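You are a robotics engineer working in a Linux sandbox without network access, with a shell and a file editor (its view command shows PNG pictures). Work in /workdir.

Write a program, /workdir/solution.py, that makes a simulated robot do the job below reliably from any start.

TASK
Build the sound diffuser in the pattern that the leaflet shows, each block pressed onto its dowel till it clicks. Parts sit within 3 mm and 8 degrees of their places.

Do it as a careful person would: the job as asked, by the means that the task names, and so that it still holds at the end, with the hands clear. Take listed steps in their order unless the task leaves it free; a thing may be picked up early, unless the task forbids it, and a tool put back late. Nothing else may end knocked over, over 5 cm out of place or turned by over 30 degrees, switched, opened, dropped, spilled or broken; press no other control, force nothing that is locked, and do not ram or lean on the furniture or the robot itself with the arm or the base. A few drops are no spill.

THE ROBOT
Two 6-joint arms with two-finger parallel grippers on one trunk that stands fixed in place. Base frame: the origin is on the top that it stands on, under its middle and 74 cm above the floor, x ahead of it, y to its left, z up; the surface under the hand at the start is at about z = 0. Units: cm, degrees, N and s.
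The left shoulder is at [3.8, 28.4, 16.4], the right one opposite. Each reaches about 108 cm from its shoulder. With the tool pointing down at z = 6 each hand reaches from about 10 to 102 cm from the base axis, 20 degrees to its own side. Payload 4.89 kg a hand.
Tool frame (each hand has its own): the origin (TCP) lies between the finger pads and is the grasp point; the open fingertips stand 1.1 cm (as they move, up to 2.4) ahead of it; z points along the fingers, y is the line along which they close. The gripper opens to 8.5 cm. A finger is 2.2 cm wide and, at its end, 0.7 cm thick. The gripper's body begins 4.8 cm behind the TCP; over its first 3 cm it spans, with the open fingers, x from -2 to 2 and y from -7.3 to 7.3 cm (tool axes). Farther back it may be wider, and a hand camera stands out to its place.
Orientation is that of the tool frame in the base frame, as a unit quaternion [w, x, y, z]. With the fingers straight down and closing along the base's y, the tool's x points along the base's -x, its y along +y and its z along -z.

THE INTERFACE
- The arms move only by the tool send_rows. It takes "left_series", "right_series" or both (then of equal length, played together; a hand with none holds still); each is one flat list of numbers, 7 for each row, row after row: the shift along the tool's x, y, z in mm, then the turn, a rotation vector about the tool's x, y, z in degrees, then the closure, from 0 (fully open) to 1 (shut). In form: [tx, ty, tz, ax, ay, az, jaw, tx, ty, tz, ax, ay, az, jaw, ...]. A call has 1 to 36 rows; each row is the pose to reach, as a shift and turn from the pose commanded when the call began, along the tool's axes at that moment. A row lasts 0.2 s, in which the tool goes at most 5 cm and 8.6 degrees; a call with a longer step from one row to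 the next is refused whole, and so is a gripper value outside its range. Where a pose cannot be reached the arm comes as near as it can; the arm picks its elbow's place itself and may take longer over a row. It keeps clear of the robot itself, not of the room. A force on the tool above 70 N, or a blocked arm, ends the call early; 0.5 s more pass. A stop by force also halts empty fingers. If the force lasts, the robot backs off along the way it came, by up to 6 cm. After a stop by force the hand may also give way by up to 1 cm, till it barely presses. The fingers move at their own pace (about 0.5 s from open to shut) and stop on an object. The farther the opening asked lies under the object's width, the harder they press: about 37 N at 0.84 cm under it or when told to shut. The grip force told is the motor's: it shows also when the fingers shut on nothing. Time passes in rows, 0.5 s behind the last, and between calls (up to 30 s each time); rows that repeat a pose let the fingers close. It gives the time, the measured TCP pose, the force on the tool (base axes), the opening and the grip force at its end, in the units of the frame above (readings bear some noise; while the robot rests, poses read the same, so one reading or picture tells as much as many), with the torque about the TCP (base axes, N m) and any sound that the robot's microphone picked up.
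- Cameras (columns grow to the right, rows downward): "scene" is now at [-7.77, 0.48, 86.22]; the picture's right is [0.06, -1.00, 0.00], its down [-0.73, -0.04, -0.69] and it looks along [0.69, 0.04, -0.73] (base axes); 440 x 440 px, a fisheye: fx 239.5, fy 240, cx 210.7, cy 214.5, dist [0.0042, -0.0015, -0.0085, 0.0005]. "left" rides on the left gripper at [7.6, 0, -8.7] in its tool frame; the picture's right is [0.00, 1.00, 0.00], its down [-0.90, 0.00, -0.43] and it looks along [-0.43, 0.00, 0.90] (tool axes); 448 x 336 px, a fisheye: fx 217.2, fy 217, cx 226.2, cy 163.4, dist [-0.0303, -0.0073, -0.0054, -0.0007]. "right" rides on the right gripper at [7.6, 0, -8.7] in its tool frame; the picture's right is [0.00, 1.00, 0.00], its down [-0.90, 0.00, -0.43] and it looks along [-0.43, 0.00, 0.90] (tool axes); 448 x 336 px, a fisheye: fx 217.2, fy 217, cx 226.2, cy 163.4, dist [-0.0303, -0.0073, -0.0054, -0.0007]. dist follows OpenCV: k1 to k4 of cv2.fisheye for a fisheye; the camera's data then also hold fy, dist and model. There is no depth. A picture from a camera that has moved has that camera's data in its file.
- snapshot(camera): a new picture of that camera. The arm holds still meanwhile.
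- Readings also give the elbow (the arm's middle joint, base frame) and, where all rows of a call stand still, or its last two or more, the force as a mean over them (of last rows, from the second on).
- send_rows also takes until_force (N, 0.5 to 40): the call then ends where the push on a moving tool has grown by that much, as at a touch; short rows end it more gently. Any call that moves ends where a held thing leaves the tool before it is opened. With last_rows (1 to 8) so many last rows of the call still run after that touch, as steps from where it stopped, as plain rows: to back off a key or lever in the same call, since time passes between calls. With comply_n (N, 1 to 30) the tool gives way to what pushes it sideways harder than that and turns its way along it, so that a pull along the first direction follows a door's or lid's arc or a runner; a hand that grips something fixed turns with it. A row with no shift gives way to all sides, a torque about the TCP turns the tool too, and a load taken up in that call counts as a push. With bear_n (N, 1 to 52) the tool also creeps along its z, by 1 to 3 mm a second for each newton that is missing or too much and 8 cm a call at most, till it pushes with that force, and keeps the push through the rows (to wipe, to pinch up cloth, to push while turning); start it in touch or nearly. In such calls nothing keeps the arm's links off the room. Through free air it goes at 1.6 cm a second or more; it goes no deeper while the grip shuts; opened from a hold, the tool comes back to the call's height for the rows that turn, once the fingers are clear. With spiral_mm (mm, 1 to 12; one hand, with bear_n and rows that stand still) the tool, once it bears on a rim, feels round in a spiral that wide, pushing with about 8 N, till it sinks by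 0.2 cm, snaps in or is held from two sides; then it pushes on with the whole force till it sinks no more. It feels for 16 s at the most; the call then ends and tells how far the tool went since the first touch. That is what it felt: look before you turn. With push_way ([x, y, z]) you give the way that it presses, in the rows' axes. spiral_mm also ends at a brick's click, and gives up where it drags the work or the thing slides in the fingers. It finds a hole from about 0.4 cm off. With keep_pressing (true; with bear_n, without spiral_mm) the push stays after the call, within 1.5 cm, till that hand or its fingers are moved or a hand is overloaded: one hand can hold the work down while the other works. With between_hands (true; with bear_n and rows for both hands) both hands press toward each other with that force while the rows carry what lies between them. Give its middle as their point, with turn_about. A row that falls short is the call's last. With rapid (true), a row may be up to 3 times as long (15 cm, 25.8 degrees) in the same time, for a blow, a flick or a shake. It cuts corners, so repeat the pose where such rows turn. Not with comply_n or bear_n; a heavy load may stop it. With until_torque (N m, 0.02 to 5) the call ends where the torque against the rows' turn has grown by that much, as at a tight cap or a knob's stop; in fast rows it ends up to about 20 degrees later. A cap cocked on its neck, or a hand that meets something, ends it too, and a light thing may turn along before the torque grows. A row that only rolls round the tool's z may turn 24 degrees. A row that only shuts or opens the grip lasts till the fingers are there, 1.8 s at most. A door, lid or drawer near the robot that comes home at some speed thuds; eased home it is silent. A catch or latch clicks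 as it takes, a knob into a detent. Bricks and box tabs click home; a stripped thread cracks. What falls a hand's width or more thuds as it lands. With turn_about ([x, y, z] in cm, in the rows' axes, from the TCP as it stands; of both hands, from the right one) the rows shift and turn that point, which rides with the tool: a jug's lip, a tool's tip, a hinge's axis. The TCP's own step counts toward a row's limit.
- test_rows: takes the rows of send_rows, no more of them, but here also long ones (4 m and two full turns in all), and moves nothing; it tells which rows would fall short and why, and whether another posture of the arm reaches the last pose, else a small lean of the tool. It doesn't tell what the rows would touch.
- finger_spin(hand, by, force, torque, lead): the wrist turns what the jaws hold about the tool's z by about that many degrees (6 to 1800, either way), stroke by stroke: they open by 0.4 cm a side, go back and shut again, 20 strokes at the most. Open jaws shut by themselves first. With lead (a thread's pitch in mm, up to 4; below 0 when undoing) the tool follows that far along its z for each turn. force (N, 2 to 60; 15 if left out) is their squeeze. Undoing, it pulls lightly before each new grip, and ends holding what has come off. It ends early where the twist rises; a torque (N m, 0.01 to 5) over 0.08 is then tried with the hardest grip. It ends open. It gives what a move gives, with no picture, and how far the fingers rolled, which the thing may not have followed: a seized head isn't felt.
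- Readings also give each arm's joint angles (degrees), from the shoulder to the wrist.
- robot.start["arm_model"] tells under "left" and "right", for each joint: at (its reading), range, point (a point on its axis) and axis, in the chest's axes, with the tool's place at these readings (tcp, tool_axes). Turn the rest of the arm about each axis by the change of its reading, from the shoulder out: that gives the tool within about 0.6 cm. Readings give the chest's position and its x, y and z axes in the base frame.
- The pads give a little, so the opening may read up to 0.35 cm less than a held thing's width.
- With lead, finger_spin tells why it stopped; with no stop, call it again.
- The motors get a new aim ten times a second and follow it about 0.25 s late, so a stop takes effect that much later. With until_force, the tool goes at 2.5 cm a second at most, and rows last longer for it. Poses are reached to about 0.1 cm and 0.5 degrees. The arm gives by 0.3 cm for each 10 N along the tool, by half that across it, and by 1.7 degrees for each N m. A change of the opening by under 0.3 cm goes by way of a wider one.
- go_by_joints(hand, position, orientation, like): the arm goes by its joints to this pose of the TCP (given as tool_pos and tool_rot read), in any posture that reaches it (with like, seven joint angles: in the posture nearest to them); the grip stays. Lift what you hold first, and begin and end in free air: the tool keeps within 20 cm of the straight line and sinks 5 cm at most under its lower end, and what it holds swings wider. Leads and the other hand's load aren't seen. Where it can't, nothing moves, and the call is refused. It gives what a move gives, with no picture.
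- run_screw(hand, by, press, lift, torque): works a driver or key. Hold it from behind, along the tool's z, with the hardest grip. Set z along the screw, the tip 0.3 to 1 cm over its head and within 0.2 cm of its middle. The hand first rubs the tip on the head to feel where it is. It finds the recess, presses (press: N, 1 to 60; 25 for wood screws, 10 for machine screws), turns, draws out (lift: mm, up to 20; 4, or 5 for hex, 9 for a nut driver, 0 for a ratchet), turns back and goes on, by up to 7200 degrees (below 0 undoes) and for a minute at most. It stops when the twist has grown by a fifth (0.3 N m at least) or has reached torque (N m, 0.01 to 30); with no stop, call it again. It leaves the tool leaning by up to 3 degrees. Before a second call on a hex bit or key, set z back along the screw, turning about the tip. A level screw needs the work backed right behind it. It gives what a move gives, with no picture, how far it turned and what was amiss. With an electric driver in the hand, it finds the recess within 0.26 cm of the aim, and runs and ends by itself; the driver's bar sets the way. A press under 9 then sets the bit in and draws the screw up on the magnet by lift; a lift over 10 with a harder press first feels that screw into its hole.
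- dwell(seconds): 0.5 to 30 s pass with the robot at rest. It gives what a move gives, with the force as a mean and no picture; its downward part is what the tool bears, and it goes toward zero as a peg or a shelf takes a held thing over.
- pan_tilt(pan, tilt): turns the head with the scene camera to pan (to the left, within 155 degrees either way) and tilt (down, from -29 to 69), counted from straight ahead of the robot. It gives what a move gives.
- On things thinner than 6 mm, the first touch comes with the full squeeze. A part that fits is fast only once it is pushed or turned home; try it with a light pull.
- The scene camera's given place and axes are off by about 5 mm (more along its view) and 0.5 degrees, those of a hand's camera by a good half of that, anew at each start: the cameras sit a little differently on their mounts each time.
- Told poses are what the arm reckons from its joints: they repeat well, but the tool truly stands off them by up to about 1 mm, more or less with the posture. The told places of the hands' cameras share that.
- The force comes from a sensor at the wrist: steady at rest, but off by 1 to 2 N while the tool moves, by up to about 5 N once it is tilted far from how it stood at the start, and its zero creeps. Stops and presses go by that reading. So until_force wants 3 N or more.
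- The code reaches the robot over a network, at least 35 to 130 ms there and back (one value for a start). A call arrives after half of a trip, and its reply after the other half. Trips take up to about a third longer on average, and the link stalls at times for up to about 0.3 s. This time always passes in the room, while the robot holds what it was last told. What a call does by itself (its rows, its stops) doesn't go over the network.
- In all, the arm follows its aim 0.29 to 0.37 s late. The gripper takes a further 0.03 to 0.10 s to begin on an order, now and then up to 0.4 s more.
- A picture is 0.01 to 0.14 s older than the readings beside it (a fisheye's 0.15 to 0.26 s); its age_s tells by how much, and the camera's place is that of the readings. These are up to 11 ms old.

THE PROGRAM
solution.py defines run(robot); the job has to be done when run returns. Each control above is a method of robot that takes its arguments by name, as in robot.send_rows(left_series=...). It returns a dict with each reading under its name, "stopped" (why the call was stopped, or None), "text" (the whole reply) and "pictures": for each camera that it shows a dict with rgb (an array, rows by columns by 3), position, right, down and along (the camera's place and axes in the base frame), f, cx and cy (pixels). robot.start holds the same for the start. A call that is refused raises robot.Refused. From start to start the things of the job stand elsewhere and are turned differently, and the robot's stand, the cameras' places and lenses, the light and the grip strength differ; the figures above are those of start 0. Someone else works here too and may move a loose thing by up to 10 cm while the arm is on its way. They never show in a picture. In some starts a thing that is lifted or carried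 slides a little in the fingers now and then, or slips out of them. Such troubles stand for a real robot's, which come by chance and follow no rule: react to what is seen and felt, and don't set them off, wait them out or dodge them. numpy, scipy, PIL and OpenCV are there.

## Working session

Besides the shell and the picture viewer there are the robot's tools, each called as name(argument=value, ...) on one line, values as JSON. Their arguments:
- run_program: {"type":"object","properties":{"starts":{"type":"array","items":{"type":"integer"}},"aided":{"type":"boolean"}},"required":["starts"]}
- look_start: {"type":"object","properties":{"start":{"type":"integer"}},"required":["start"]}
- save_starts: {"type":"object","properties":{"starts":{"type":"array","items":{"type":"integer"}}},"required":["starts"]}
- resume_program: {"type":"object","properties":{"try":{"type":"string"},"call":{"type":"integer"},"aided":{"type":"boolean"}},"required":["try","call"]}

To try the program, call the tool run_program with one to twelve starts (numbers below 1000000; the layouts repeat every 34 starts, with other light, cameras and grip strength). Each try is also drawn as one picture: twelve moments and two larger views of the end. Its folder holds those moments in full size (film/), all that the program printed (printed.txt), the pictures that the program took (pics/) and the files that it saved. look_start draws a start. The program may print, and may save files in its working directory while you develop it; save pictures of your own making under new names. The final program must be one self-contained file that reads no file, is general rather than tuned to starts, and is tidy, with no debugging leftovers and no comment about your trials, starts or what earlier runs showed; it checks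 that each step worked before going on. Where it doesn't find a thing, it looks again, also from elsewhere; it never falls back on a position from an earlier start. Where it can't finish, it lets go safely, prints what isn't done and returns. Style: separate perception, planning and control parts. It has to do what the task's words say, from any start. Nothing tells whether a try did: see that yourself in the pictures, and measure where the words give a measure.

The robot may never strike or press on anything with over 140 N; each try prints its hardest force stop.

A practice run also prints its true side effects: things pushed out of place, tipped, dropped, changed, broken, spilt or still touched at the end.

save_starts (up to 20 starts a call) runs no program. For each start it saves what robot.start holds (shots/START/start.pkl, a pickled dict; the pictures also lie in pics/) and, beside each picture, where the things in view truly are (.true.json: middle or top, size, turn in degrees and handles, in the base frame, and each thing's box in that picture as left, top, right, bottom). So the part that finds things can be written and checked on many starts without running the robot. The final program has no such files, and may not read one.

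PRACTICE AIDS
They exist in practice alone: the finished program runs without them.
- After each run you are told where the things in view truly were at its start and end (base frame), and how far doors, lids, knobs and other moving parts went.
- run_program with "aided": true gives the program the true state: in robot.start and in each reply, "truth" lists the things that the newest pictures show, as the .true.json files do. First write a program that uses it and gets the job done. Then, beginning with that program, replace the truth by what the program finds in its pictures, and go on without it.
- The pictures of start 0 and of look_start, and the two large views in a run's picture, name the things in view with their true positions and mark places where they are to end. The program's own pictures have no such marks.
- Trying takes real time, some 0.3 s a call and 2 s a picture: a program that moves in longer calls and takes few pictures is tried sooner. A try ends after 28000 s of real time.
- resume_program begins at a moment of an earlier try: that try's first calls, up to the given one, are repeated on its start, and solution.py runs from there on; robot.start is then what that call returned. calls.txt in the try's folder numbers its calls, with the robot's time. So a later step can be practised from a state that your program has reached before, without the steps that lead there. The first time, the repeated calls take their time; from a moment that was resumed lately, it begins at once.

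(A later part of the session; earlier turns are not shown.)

run_program(starts=[647,648,649,650,651,652,653,654,655,656,657,658])

```text
start 647: the program ran to its end; ended at 780 s after 383 calls; force stops 0; side effects: none; picture: runs/048_start647/film.png
truly, at the start (base frame, cm): diffuser frame middle [23.7, -7.4, 1.6], turned 41.0 degrees; diffuser block middle [32.6, 26.9, 2.6], turned 60.0 degrees; diffuser block middle [37.8, -35.2, 2.6], turned 1.0 degrees; diffuser block middle [26.9, 38.3, 2.1], turned -3.0 degrees; diffuser block middle [17.1, -47.3, 3.9], turned 153.0 degrees; diffuser block middle [40.1, 27.2, 5.1], turned 56.0 degrees; diffuser block middle [12.1, -30.4, 2.3], turned 59.0 degrees; diffuser block middle [26.6, 19.7, 5.1], turned -175.0 degrees; diffuser block middle [29.5, -27.0, 3.9], turned 31.0 degrees; diffuser block middle [45.4, 2.5, 2.3], turned 3.0 degrees; diffuser block middle [42.6, -27.2, 6.4], turned 131.0 degrees; diffuser block middle [19.5, 14.0, 6.4], turned -95.0 degrees; diffuser block middle [44.6, -39.7, 6.4], turned 125.0 degrees; diffuser leaflet middle [62.5, -10.6, 13.3], turned -91.0 degrees; block board middle [32.9, -38.8, 0.6], turned -92.0 degrees; block board middle [33.5, 22.5, 0.6], turned -90.0 degrees
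truly, at the end (base frame, cm): diffuser frame middle [23.7, -7.6, 1.6], turned 41.0 degrees; diffuser block middle [22.4, -16.9, 3.5], turned 40.0 degrees; diffuser block middle [23.5, -3.7, 3.5], turned 131.0 degrees; diffuser block middle [22.9, -10.3, 3.5], turned -139.0 degrees; diffuser block middle [29.6, -10.8, 4.8], turned -49.0 degrees; diffuser block middle [27.0, -0.6, 6.0], turned -50.0 degrees; diffuser block middle [26.5, -7.2, 6.0], turned -49.0 degrees; diffuser block middle [26.0, -13.9, 6.0], turned 41.0 degrees; diffuser block middle [30.1, -4.2, 4.8], turned 40.0 degrees; diffuser block middle [16.3, -9.8, 4.8], turned 41.0 degrees; diffuser block middle [33.1, -7.7, 7.3], turned 130.0 degrees; diffuser block middle [19.4, -13.3, 7.3], turned -139.0 degrees; diffuser block middle [19.9, -6.7, 7.3], turned -139.0 degrees
truly, parts that move: film viewer take-up reel turns from 0 (shut) to 360 (open) degrees: 0 at the start, 0 to 0 on the way, 0 at the end
The block at (2, 0) has popped off its catch.
All twelve blocks have clicked home.

start 648: the program ran to its end; ended at 1002 s after 476 calls; force stops 0; side effects: none; picture: runs/048_start648/film.png
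truly, at the start (base frame, cm): diffuser frame middle [34.1, -6.8, 1.6], turned 0.0 degrees; diffuser block middle [47.6, 26.1, 2.6], turned -78.0 degrees; diffuser block middle [53.3, -44.5, 1.5], turned 17.0 degrees; diffuser block middle [41.9, 10.9, 2.6], turned -50.0 degrees; diffuser block middle [14.7, -56.4, 2.3], turned 48.0 degrees; diffuser block middle [32.0, 23.6, 5.1], turned 178.0 degrees; diffuser block middle [27.4, -26.1, 5.1], turned 5.0 degrees; diffuser block middle [28.1, 3.5, 3.5], turned 179.0 degrees; diffuser block middle [31.3, -49.5, 3.9], turned -90.0 degrees; diffuser block middle [16.8, 6.4, 3.3], turned -14.0 degrees; diffuser block middle [20.2, -37.1, 6.4], turned -175.0 degrees; diffuser block middle [42.5, 36.0, 6.4], turned -6.0 degrees; diffuser block middle [44.8, -51.9, 6.4], turned -121.0 degrees; diffuser leaflet middle [61.4, -9.9, 13.3], turned -88.0 degrees; block board middle [33.5, -38.5, 0.6], turned -90.0 degrees; block board middle [33.5, 22.5, 0.6], turned -90.0 degrees
truly, at the end (base frame, cm): diffuser frame middle [34.1, -6.8, 1.6], turned 0.0 degrees; diffuser block middle [31.7, -8.3, 3.5], turned -90.0 degrees; diffuser block middle [27.0, -13.0, 3.5], turned 90.0 degrees; diffuser block middle [36.4, -3.6, 3.5], turned 0.0 degrees; diffuser block middle [36.4, -13.0, 4.8], turned 90.0 degrees; diffuser block middle [36.4, -8.3, 6.0], turned 180.0 degrees; diffuser block middle [41.1, -3.7, 6.0], turned 89.0 degrees; diffuser block middle [31.7, -13.0, 6.0], turned -90.0 degrees; diffuser block middle [27.0, -3.6, 4.8], turned -180.0 degrees; diffuser block middle [41.1, -8.4, 4.8], turned 0.0 degrees; diffuser block middle [27.0, -8.3, 7.3], turned 0.0 degrees; diffuser block middle [31.7, -3.6, 7.3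], turned 0.0 degrees; diffuser block middle [41.1, -13.1, 7.3], turned -90.0 degrees
truly, parts that move: film viewer take-up reel turns from 0 (shut) to 360 (open) degrees: 0 at the start, 0 to 0 on the way, 0 at the end; gear table second top drawer slides from 0 (shut) to 400 (open) mm: 0 at the start, 0 to 0 on the way, 0 at the end
Trying again: the orange block wasn't grasped
Trying again: the orange block wasn't grasped
Trying again: the blue block wasn't grasped
All twelve blocks have clicked home.

start 649: the program ran to its end; ended at 801 s after 391 calls; force stops 0; side effects: none; picture: runs/048_start649/film.png
truly, at the start (base frame, cm): diffuser frame middle [33.3, -2.5, 1.6], turned -109.0 degrees; diffuser block middle [56.5, 35.8, 1.5], turned -2.0 degrees; diffuser block middle [23.2, -20.7, 2.6], turned -16.0 degrees; diffuser block middle [44.1, 17.2, 2.6], turned -35.0 degrees; diffuser block middle [56.7, -36.5, 3.3], turned -159.0 degrees; diffuser block middle [39.7, 30.7, 5.1], turned -111.0 degrees; diffuser block middle [29.8, -54.0, 2.3], turned 170.0 degrees; diffuser block middle [46.6, 40.8, 5.1], turned -162.0 degrees; diffuser block middle [28.2, -33.3, 3.9], turned 12.0 degrees; diffuser block middle [29.8, 44.1, 3.3], turned -109.0 degrees; diffuser block middle [40.2, -19.9, 6.4], turned 161.0 degrees; diffuser block middle [19.4, 35.7, 5.3], turned 103.0 degrees; diffuser block middle [50.8, -55.3, 2.3], turned -68.0 degrees; diffuser leaflet middle [67.6, -3.2, 13.3], turned -90.0 degrees; block board middle [38.5, 27.5, 0.6], turned -90.0 degrees; block board middle [38.5, -33.5, 0.6], turned -90.0 degrees
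truly, at the end (base frame, cm): diffuser frame middle [33.2, -2.4, 1.6], turned -109.0 degrees; diffuser block middle [29.6, 6.3, 3.5], turned 71.0 degrees; diffuser block middle [35.4, -5.7, 3.5], turned -19.0 degrees; diffuser block middle [32.5, 0.3, 3.5], turned -19.0 degrees; diffuser block middle [26.5, -2.6, 4.8], turned -19.0 degrees; diffuser block middle [28.1, 1.8, 6.0], turned 161.0 degrees; diffuser block middle [31.0, -4.1, 6.0], turned 161.0 degrees; diffuser block middle [33.9, -10.1, 6.0], turned -109.0 degrees; diffuser block middle [38.5, 3.2, 4.8], turned 71.0 degrees; diffuser block middle [29.4, -8.6, 4.8], turned 161.0 degrees; diffuser block middle [36.9, -1.2, 7.3], turned 161.0 degrees; diffuser block middle [34.0, 4.7, 7.3], turned 71.0 degrees; diffuser block middle [25.0, -7.1, 7.3], turned 71.0 degrees
truly, parts that move: film viewer take-up reel turns from 0 (shut) to 360 (open) degrees: 0 at the start, 0 to 0 on the way, 0 at the end
Trying again: the right hand didn't arrive: stopped in row 7 (right hand): the held thing left the tool; the commanded pose is now the measured one
The black block has slipped out of the right hand.
All twelve blocks have clicked home.

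start 650: the program ran to its end; ended at 866 s after 399 calls; force stops 0; side effects: none; picture: runs/048_start650/film.png
truly, at the start (base frame, cm): diffuser frame middle [30.3, -8.2, 1.6], turned -169.0 degrees; diffuser block middle [35.2, 14.2, 2.6], turned 143.0 degrees; diffuser block middle [23.3, -34.6, 2.6], turned 145.0 degrees; diffuser block middle [51.9, 24.9, 2.6], turned 94.0 degrees; diffuser block middle [24.1, -45.6, 3.9], turned -32.0 degrees; diffuser block middle [16.1, 18.6, 2.3], turned 19.0 degrees; diffuser block middle [40.7, -56.7, 5.1], turned 175.0 degrees; diffuser block middle [45.4, 25.6, 5.1], turned -76.0 degrees; diffuser block middle [56.8, -41.8, 3.2], turned 99.0 degrees; diffuser block middle [48.3, 16.1, 3.9], turned 123.0 degrees; diffuser block middle [39.7, -38.8, 6.4], turned -14.0 degrees; diffuser block middle [37.3, 43.5, 2.3], turned 36.0 degrees; diffuser block middle [45.1, -65.6, 2.3], turned -119.0 degrees; film viewer take-up reel middle [31.2, -87.9, 26.0], turned to 0.0 degrees (shut 0.0, open 360.0); film viewer plug middle [19.7, -78.5, 21.5], turned 90.0 degrees; film viewer cord middle [21.4, -85.2, 13.4]
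truly, at the end (base frame, cm): diffuser frame middle [30.1, -8.3, 1.6], turned -169.0 degrees; diffuser block middle [35.9, -0.8, 3.5], turned 101.0 degrees; diffuser block middle [28.4, -11.8, 3.5], turned 10.0 degrees; diffuser block middle [32.1, -6.3, 3.5], turned 101.0 degrees; diffuser block middle [37.6, -10.0, 4.8], turned 101.0 degrees; diffuser block middle [27.5, -7.1, 6.0], turned 101.0 degrees; diffuser block middle [23.7, -12.6, 6.0], turned 101.0 degrees; diffuser block middle [31.2, -1.7, 6.0], turned -79.0 degrees; diffuser block middle [26.6, -2.5, 4.8], turned -170.0 degrees; diffuser block middle [22.9, -8.0, 4.8], turned 11.0 degrees; diffuser block middle [36.7, -5.4, 7.3], turned 11.0 degrees; diffuser block middle [22.0, -3.4, 7.3], turned 10.0 degrees; diffuser block middle [33.0, -10.9, 7.3], turned 101.0 degrees
truly, parts that move: film viewer take-up reel turns from 0 (shut) to 360 (open) degrees: 0 at the start, 0 to 0 on the way, 0 at the end; gear table second top drawer slides from 0 (shut) to 400 (open) mm: 0 at the start, 0 to 0 on the way, 0 at the end
All twelve blocks have clicked home.

start 651: the program ran to its end; ended at 601 s after 290 calls; force stops 0; side effects: none; picture: runs/048_start651/film.png
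truly, at the start (base frame, cm): diffuser frame middle [38.1, -4.4, 1.6], turned -86.0 degrees; diffuser block middle [20.9, 18.5, 2.3], turned 125.0 degrees; diffuser block middle [38.5, -40.1, 2.6], turned 163.0 degrees; diffuser block middle [37.5, 11.7, 2.2], turned -160.0 degrees; diffuser block middle [18.7, -28.0, 2.8], turned -111.0 degrees; diffuser block middle [26.6, 32.4, 5.1], turned -47.0 degrees; diffuser block middle [56.4, -40.8, 4.0], turned -1.0 degrees; diffuser block middle [40.5, 28.3, 5.1], turned -43.0 degrees; diffuser block middle [29.0, -20.9, 3.9], turned -30.0 degrees; diffuser block middle [38.2, 36.9, 3.9], turned 147.0 degrees; diffuser block middle [22.6, -6.8, 5.3], turned -39.0 degrees; diffuser block middle [49.7, 17.9, 6.4], turned 174.0 degrees; diffuser block middle [32.6, -30.2, 6.4], turned -157.0 degrees; block board middle [38.5, -33.5, 0.6], turned -90.0 degrees; diffuser leaflet middle [65.8, -8.3, 13.3], turned -92.0 degrees; block board middle [37.7, 27.2, 0.6], turned -90.0 degrees
truly, at the end (base frame, cm): diffuser frame middle [37.8, -4.6, 1.6], turned -86.0 degrees; diffuser block middle [31.1, 2.0, 3.5], turned 95.0 degrees; diffuser block middle [36.1, -2.3, 3.5], turned -86.0 degrees; diffuser block middle [41.1, -6.7, 3.5], turned -176.0 degrees; diffuser block middle [40.5, 2.7, 4.8], turned -86.0 degrees; diffuser block middle [31.4, -2.7, 6.0], turned -86.0 degrees; diffuser block middle [36.4, -7.0, 6.0], turned 4.0 degrees; diffuser block middle [41.5, -11.4, 6.0], turned -86.0 degrees; diffuser block middle [36.8, -11.7, 4.8], turned -86.0 degrees; diffuser block middle [31.8, -7.4, 4.8], turned 4.0 degrees; diffuser block middle [35.8, 2.3, 7.3], turned 4.0 degrees; diffuser block middle [40.8,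 -2.0, 7.3], turned -176.0 degrees; diffuser block middle [32.1, -12.1, 7.3], turned -176.0 degrees
truly, parts that move: film viewer take-up reel turns from 0 (shut) to 360 (open) degrees: 0 at the start, 0 to 0 on the way, 0 at the end
All twelve blocks have clicked home.

start 652: the program ran to its end; ended at 817 s after 393 calls; force stops 0; side effects: none; picture: runs/048_start652/film.png
truly, at the start (base frame, cm): diffuser frame middle [28.0, -3.4, 1.6], turned -164.0 degrees; diffuser block middle [30.2, 15.2, 2.6], turned -100.0 degrees; diffuser block middle [46.8, -8.0, 1.5], turned -113.0 degrees; diffuser block middle [43.1, 14.7, 2.6], turned 4.0 degrees; diffuser block middle [35.7, -21.3, 3.9], turned -178.0 degrees; diffuser block middle [26.4, 38.6, 5.1], turned 81.0 degrees; diffuser block middle [16.2, -29.6, 2.3], turned -73.0 degrees; diffuser block middle [37.1, 49.3, 2.3], turned -66.0 degrees; diffuser block middle [42.9, -29.7, 3.9], turned 41.0 degrees; diffuser block middle [51.3, 42.7, 3.6], turned 149.0 degrees; diffuser block middle [60.6, -31.9, 2.3], turned 1.0 degrees; diffuser block middle [27.8, 26.0, 6.4], turned 73.0 degrees; diffuser block middle [18.8, -35.3, 5.3], turned -77.0 degrees; diffuser leaflet middle [67.3, -3.1, 13.3], turned -93.0 degrees; block board middle [38.5, 27.5, 0.6], turned -90.0 degrees; block board middle [38.5, -33.5, 0.6], turned -90.0 degrees
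truly, at the end (base frame, cm): diffuser frame middle [27.9, -3.6, 1.6], turned -163.0 degrees; diffuser block middle [26.6, -7.3, 3.5], turned -73.0 degrees; diffuser block middle [29.7, -1.4, 3.5], turned -73.0 degrees; diffuser block middle [32.9, 4.4, 3.5], turned 16.0 degrees; diffuser block middle [23.9, 1.7, 4.8], turned -163.0 degrees; diffuser block middle [28.4, 3.1, 6.0], turned -73.0 degrees; diffuser block middle [25.2, -2.8, 6.0], turned 107.0 degrees; diffuser block middle [22.1, -8.6, 6.0], turned -73.0 degrees; diffuser block middle [20.7, -4.1, 4.8], turned -163.0 degrees; diffuser block middle [35.6, -4.6, 4.8], turned 106.0 degrees; diffuser block middle [31.1, -5.9, 7.3], turned 107.0 degrees; diffuser block middle [34.2, -0.1, 7.3], turned 106.0 degrees; diffuser block middle [19.4, 0.4, 7.3], turned -73.0 degrees
truly, parts that move: film viewer take-up reel turns from 0 (shut) to 360 (open) degrees: 0 at the start, 0 to 0 on the way, 0 at the end
Trying again: the right hand didn't arrive: None
Trying again: the right hand didn't arrive: None
All twelve blocks have clicked home.

start 653: the program ran to its end; ended at 802 s after 394 calls; force stops 0; side effects: none; picture: runs/048_start653/film.png
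truly, at the start (base frame, cm): diffuser frame middle [39.2, -3.8, 1.6], turned -89.0 degrees; diffuser block middle [31.6, 20.4, 2.6], turned -12.0 degrees; diffuser block middle [24.4, -38.6, 2.6], turned -176.0 degrees; diffuser block middle [45.1, 11.3, 2.0], turned -96.0 degrees; diffuser block middle [50.3, -46.7, 3.9], turned 115.0 degrees; diffuser block middle [23.5, 9.7, 2.8], turned 152.0 degrees; diffuser block middle [60.1, -27.4, 2.3], turned -72.0 degrees; diffuser block middle [35.7, 31.4, 5.1], turned 122.0 degrees; diffuser block middle [35.3, -45.2, 3.9], turned 51.0 degrees; diffuser block middle [45.9, 30.7, 3.9], turned 84.0 degrees; diffuser block middle [31.8, -16.2, 4.5], turned -89.0 degrees; diffuser block middle [54.6, 49.7, 2.3], turned -32.0 degrees; diffuser block middle [44.3, -27.5, 6.4], turned 157.0 degrees; diffuser leaflet middle [65.7, 2.0, 13.3], turned -92.0 degrees; block board middle [38.3, 27.6, 0.6], turned -91.0 degrees; block board middle [38.5, -33.5, 0.6], turned -90.0 degrees
truly, at the end (base frame, cm): diffuser frame middle [38.9, -3.9, 1.6], turned -89.0 degrees; diffuser block middle [32.5, 3.1, 3.5], turned -89.0 degrees; diffuser block middle [37.3, -1.6, 3.5], turned -89.0 degrees; diffuser block middle [42.0, -6.3, 3.5], turned -90.0 degrees; diffuser block middle [41.9, 3.1, 4.8], turned 91.0 degrees; diffuser block middle [42.1, -11.0, 6.0], turned -89.0 degrees; diffuser block middle [37.3, -6.3, 6.0], turned -179.0 degrees; diffuser block middle [32.6, -1.6, 6.0], turned -179.0 degrees; diffuser block middle [32.6, -6.3, 4.8], turned -179.0 degrees; diffuser block middle [37.4, -11.0, 4.8], turned 1.0 degrees; diffuser block middle [42.0, -1.6, 7.3], turned 0.0 degrees; diffuser block middle [37.2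, 3.1, 7.3], turned 0.0 degrees; diffuser block middle [32.7, -11.0, 7.3], turned -179.0 degrees
truly, parts that move: film viewer take-up reel turns from 0 (shut) to 360 (open) degrees: 0 at the start, 0 to 0 on the way, 0 at the end; gear table second top drawer slides from 0 (shut) to 400 (open) mm: 0 at the start, 0 to 0 on the way, 0 at the end
All twelve blocks have clicked home.

start 654: the program ran to its end; ended at 600 s after 296 calls; force stops 0; side effects: none; picture: runs/048_start654/film.png
truly, at the start (base frame, cm): diffuser frame middle [37.8, 1.3, 1.6], turned 100.0 degrees; diffuser block middle [57.0, 40.9, 1.5], turned 5.0 degrees; diffuser block middle [27.5, -15.8, 2.6], turned -131.0 degrees; diffuser block middle [21.5, -1.1, 1.5], turned -20.0 degrees; diffuser block middle [19.1, -34.5, 2.8], turned -113.0 degrees; diffuser block middle [37.2, 30.7, 5.1], turned -150.0 degrees; diffuser block middle [20.2, -7.7, 4.0], turned 96.0 degrees; diffuser block middle [35.6, 22.3, 5.1], turned -105.0 degrees; diffuser block middle [29.8, -44.0, 3.5], turned 53.0 degrees; diffuser block middle [47.4, 45.9, 3.9], turned 20.0 degrees; diffuser block middle [48.6, -36.1, 6.4], turned -158.0 degrees; diffuser block middle [46.3, 24.2, 6.4], turned 47.0 degrees; diffuser block middle [28.9, -34.0, 6.4], turned 21.0 degrees; diffuser leaflet middle [66.3, -1.1, 13.3], turned -89.0 degrees; block board middle [38.5, -28.5, 0.6], turned -90.0 degrees; block board middle [38.5, 32.5, 0.6], turned -90.0 degrees
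truly, at the end (base frame, cm): diffuser frame middle [37.7, 1.4, 1.6], turned 99.0 degrees; diffuser block middle [39.6, -0.7, 3.5], turned -81.0 degrees; diffuser block middle [34.2, 3.2, 3.5], turned -81.0 degrees; diffuser block middle [45.0, -4.6, 3.5], turned 9.0 degrees; diffuser block middle [38.1, 8.6, 4.8], turned 99.0 degrees; diffuser block middle [33.5, 7.8, 6.0], turned -171.0 degrees; diffuser block middle [44.3, 0.1, 6.0], turned 99.0 degrees; diffuser block middle [38.9, 3.9, 6.0], turned -81.0 degrees; diffuser block middle [35.8, -6.1, 4.8], turned 99.0 degrees; diffuser block middle [43.5, 4.7, 4.8], turned 9.0 degrees; diffuser block middle [40.4, -5.3, 7.3], turned 99.0 degrees; diffuser block middle [42.8, 9.3, 7.3], turned 9.0 degrees; diffuser block middle [35.0, -1.5, 7.3], turned -171.0 degrees
truly, parts that move: film viewer take-up reel turns from 0 (shut) to 360 (open) degrees: 0 at the start, 0 to 0 on the way, 0 at the end
All twelve blocks have clicked home.

start 655: the program ran to its end; ended at 799 s after 388 calls; force stops 0; side effects: none; picture: runs/048_start655/film.png
truly, at the start (base frame, cm): diffuser frame middle [37.4, -2.5, 1.6], turned -92.0 degrees; diffuser block middle [42.7, 43.9, 2.1], turned 167.0 degrees; diffuser block middle [38.5, -18.6, 2.4], turned 30.0 degrees; diffuser block middle [19.4, 38.3, 2.1], turned -41.0 degrees; diffuser block middle [32.8, 38.3, 5.1], turned 176.0 degrees; diffuser block middle [31.4, -53.5, 2.3], turned -67.0 degrees; diffuser block middle [21.8, -5.2, 4.0], turned 142.0 degrees; diffuser block middle [19.9, -24.3, 3.2], turned -70.0 degrees; diffuser block middle [28.5, 25.0, 3.9], turned 48.0 degrees; diffuser block middle [47.9, -42.2, 6.4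], turned 147.0 degrees; diffuser block middle [44.0, 28.9, 6.4], turned 150.0 degrees; diffuser block middle [61.6, -29.6, 2.3], turned 1.0 degrees; diffuser leaflet middle [66.7, 7.7, 13.3], turned -92.0 degrees; block board middle [36.3, 29.0, 0.6], turned -100.0 degrees; block board middle [38.5, -33.5, 0.6], turned -90.0 degrees
truly, at the end (base frame, cm): diffuser frame middle [37.2, -2.4, 1.6], turned -92.0 degrees; diffuser block middle [40.2, -4.8, 3.5], turned -92.0 degrees; diffuser block middle [35.7, 0.0, 3.5], turned 88.0 degrees; diffuser block middle [31.1, 4.8, 3.5], turned -1.0 degrees; diffuser block middle [40.5, 4.6, 4.8], turned -92.0 degrees; diffuser block middle [31.0, 0.1, 6.0], turned 89.0 degrees; diffuser block middle [35.5, -4.7, 6.0], turned 88.0 degrees; diffuser block middle [40.1, -9.5, 6.0], turned -92.0 degrees; diffuser block middle [30.8, -4.5, 4.8], turned -92.0 degrees; diffuser block middle [35.4, -9.4, 4.8], turned -1.0 degrees; diffuser block middle [30.7, -9.2, 7.3], turned 178.0 degrees; diffuser block middle [35.8, 4.7, 7.3], turned 178.0 degrees; diffuser block middle [40.4, -0.1, 7.3], turned 178.0 degrees
truly, parts that move: film viewer take-up reel turns from 0 (shut) to 360 (open) degrees: 0 at the start, 0 to 0 on the way, 0 at the end
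Trying again: the frame wasn't where it had been
Trying again: the cream block isn't where it was
All twelve blocks have clicked home.

start 656: the program ran to its end; ended at 806 s after 393 calls; force stops 0; side effects: none; picture: runs/048_start656/film.png
truly, at the start (base frame, cm): diffuser frame middle [41.3, 7.0, 1.6], turned -78.0 degrees; diffuser block middle [27.8, 32.4, 2.6], turned 116.0 degrees; diffuser block middle [32.2, -37.0, 2.4], turned -138.0 degrees; diffuser block middle [21.5, 17.9, 1.5], turned -101.0 degrees; diffuser block middle [37.5, -15.2, 3.9], turned -53.0 degrees; diffuser block middle [55.5, 32.0, 4.1], turned -104.0 degrees; diffuser block middle [28.3, -20.5, 5.1], turned 108.0 degrees; diffuser block middle [45.5, 25.1, 5.1], turned 80.0 degrees; diffuser block middle [28.2, -11.5, 3.9], turned 39.0 degrees; diffuser block middle [37.2, 39.8, 3.9], turned 180.0 degrees; diffuser block middle [36.7, -22.9, 6.4], turned 179.0 degrees; diffuser block middle [37.5, 26.2, 6.4], turned 50.0 degrees; diffuser block middle [51.5, -31.1, 6.4], turned -110.0 degrees; block board middle [36.9, -22.1, 0.6], turned -90.0 degrees; diffuser leaflet middle [67.8, 16.6, 13.3], turned -90.0 degrees; block board middle [35.9, 39.0, 0.6], turned -98.0 degrees
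truly, at the end (base frame, cm): diffuser frame middle [41.0, 7.0, 1.6], turned -78.0 degrees; diffuser block middle [44.5, 5.3, 3.5], turned 11.0 degrees; diffuser block middle [39.0, 9.0, 3.5], turned -78.0 degrees; diffuser block middle [33.4, 12.6, 3.5], turned -78.0 degrees; diffuser block middle [35.3, 3.4, 4.8], turned -78.0 degrees; diffuser block middle [34.3, 8.0, 6.0], turned -168.0 degrees; diffuser block middle [45.5, 0.7, 6.0], turned 101.0 degrees; diffuser block middle [39.9, 4.4, 6.0], turned 102.0 degrees; diffuser block middle [42.6, 14.5, 4.8], turned 101.0 degrees; diffuser block middle [40.9, -0.2, 4.8], turned 12.0 degrees; diffuser block middle [43.6, 9.9, 7.3], turned -78.0 degrees; diffuser block middle [38.0, 13.6, 7.3], turned 102.0 degrees; diffuser block middle [36.2, -1.2, 7.3], turned -168.0 degrees
truly, parts that move: film viewer take-up reel turns from 0 (shut) to 360 (open) degrees: 0 at the start, 0 to 0 on the way, 0 at the end
Trying again: the orange block isn't where it was
Trying again: the left hand didn't arrive: stopped in row 7 (left hand): the held thing left the tool; the commanded pose is now the measured one
The blue block has slipped out of the left hand.
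All twelve blocks have clicked home.

start 657: the program ran to its end; ended at 748 s after 368 calls; force stops 0; side effects: none; picture: runs/048_start657/film.png
truly, at the start (base frame, cm): diffuser frame middle [37.8, 7.7, 1.6], turned -26.0 degrees; diffuser block middle [32.9, 51.9, 2.6], turned -48.0 degrees; diffuser block middle [18.5, -30.4, 1.5], turned -64.0 degrees; diffuser block middle [54.6, 34.1, 2.1], turned -9.0 degrees; diffuser block middle [36.9, -17.6, 3.9], turned -5.0 degrees; diffuser block middle [18.9, 37.4, 4.5], turned -172.0 degrees; diffuser block middle [45.8, -27.4, 5.1], turned 92.0 degrees; diffuser block middle [18.3, 46.3, 4.0], turned 139.0 degrees; diffuser block middle [37.1, -24.8, 3.9], turned -136.0 degrees; diffuser block middle [28.1, 42.7, 3.9], turned 23.0 degrees; diffuser block middle [20.7, -10.9, 5.3], turned 90.0 degrees; diffuser block middle [37.4, 41.3, 6.4], turned 129.0 degrees; diffuser block middle [49.4, -14.4, 6.4], turned -67.0 degrees; block board middle [37.6, 41.1, 0.6], turned -93.0 degrees; block board middle [38.5, -23.5, 0.6], turned -90.0 degrees; diffuser leaflet middle [66.5, 7.3, 13.3], turned -93.0 degrees
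truly, at the end (base frame, cm): diffuser frame middle [37.7, 7.8, 1.6], turned -27.0 degrees; diffuser block middle [34.8, 7.4, 3.5], turned -117.0 degrees; diffuser block middle [28.5, 5.3, 3.5], turned -26.0 degrees; diffuser block middle [41.2, 9.5, 3.5], turned -27.0 degrees; diffuser block middle [32.7, 13.7, 4.8], turned 64.0 degrees; diffuser block middle [39.1, 5.3, 6.0], turned -26.0 degrees; diffuser block middle [45.4, 7.4, 6.0], turned 154.0 degrees; diffuser block middle [32.7, 3.2, 6.0], turned -27.0 degrees; diffuser block middle [37.0, 1.1, 4.8], turned -117.0 degrees; diffuser block middle [43.3, 3.2, 4.8], turned -26.0 degrees; diffuser block middle [30.6, 9.5, 7.3], turned 154.0 degrees; diffuser block middle [36.9, 11.6, 7.3], turned 153.0 degrees; diffuser block middle [41.2, -1.0, 7.3], turned 153.0 degrees
truly, parts that move: film viewer take-up reel turns from 0 (shut) to 360 (open) degrees: 0 at the start, 0 to 0 on the way, 0 at the end
Trying again: the cream block wasn't grasped
Trying again: the blue block wasn't grasped
All twelve blocks have clicked home.

start 658: the program ran to its end; ended at 670 s after 322 calls; force stops 0; side effects: none; picture: runs/048_start658/film.png
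truly, at the start (base frame, cm): diffuser frame middle [36.6, -4.4, 1.6], turned -174.0 degrees; diffuser block middle [13.6, 10.7, 1.5], turned 41.0 degrees; diffuser block middle [45.6, -43.4, 2.6], turned 0.0 degrees; diffuser block middle [24.6, 43.5, 2.1], turned -4.0 degrees; diffuser block middle [30.1, -35.0, 3.9], turned 115.0 degrees; diffuser block middle [21.8, 10.8, 4.6], turned 137.0 degrees; diffuser block middle [33.1, -50.7, 2.3], turned 128.0 degrees; diffuser block middle [36.7, 35.1, 5.1], turned 82.0 degrees; diffuser block middle [18.4, -32.3, 3.9], turned 99.0 degrees; diffuser block middle [25.1, 35.0, 3.9], turned 100.0 degrees; diffuser block middle [22.8, -21.1, 6.4], turned -138.0 degrees; diffuser block middle [51.8, 26.2, 5.3], turned -1.0 degrees; diffuser block middle [42.0, -22.4, 6.4], turned 124.0 degrees; diffuser leaflet middle [61.4, -1.2, 13.3], turned -92.0 degrees; block board middle [33.5, 27.5, 0.6], turned -90.0 degrees; block board middle [32.0, -31.8, 0.6], turned -87.0 degrees
truly, at the end (base frame, cm): diffuser frame middle [36.4, -4.4, 1.6], turned -174.0 degrees; diffuser block middle [38.6, -2.5, 3.5], turned 6.0 degrees; diffuser block middle [42.8, 2.6, 3.5], turned 6.0 degrees; diffuser block middle [34.4, -7.7, 3.5], turned -84.0 degrees; diffuser block middle [29.2, -3.5, 4.8], turned 6.0 degrees; diffuser block middle [29.7, -8.2, 6.0], turned 96.0 degrees; diffuser block middle [33.9, -3.0, 6.0], turned -84.0 degrees; diffuser block middle [38.1, 2.1, 6.0], turned 6.0 degrees; diffuser block middle [33.4, 1.7, 4.8], turned -174.0 degrees; diffuser block middle [43.7, -6.7, 4.8], turned 5.0 degrees; diffuser block middle [43.3, -2.1, 7.3], turned -84.0 degrees; diffuser block middle [28.8, 1.2, 7.3],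 turned -174.0 degrees; diffuser block middle [39.1, -7.2, 7.3], turned -174.0 degrees
truly, parts that move: film viewer take-up reel turns from 0 (shut) to 360 (open) degrees: 0 at the start, 0 to 0 on the way, 0 at the end; gear table second top drawer slides from 0 (shut) to 400 (open) mm: 0 at the start, 0 to 0 on the way, 0 at the end
All twelve blocks have clicked home.
```

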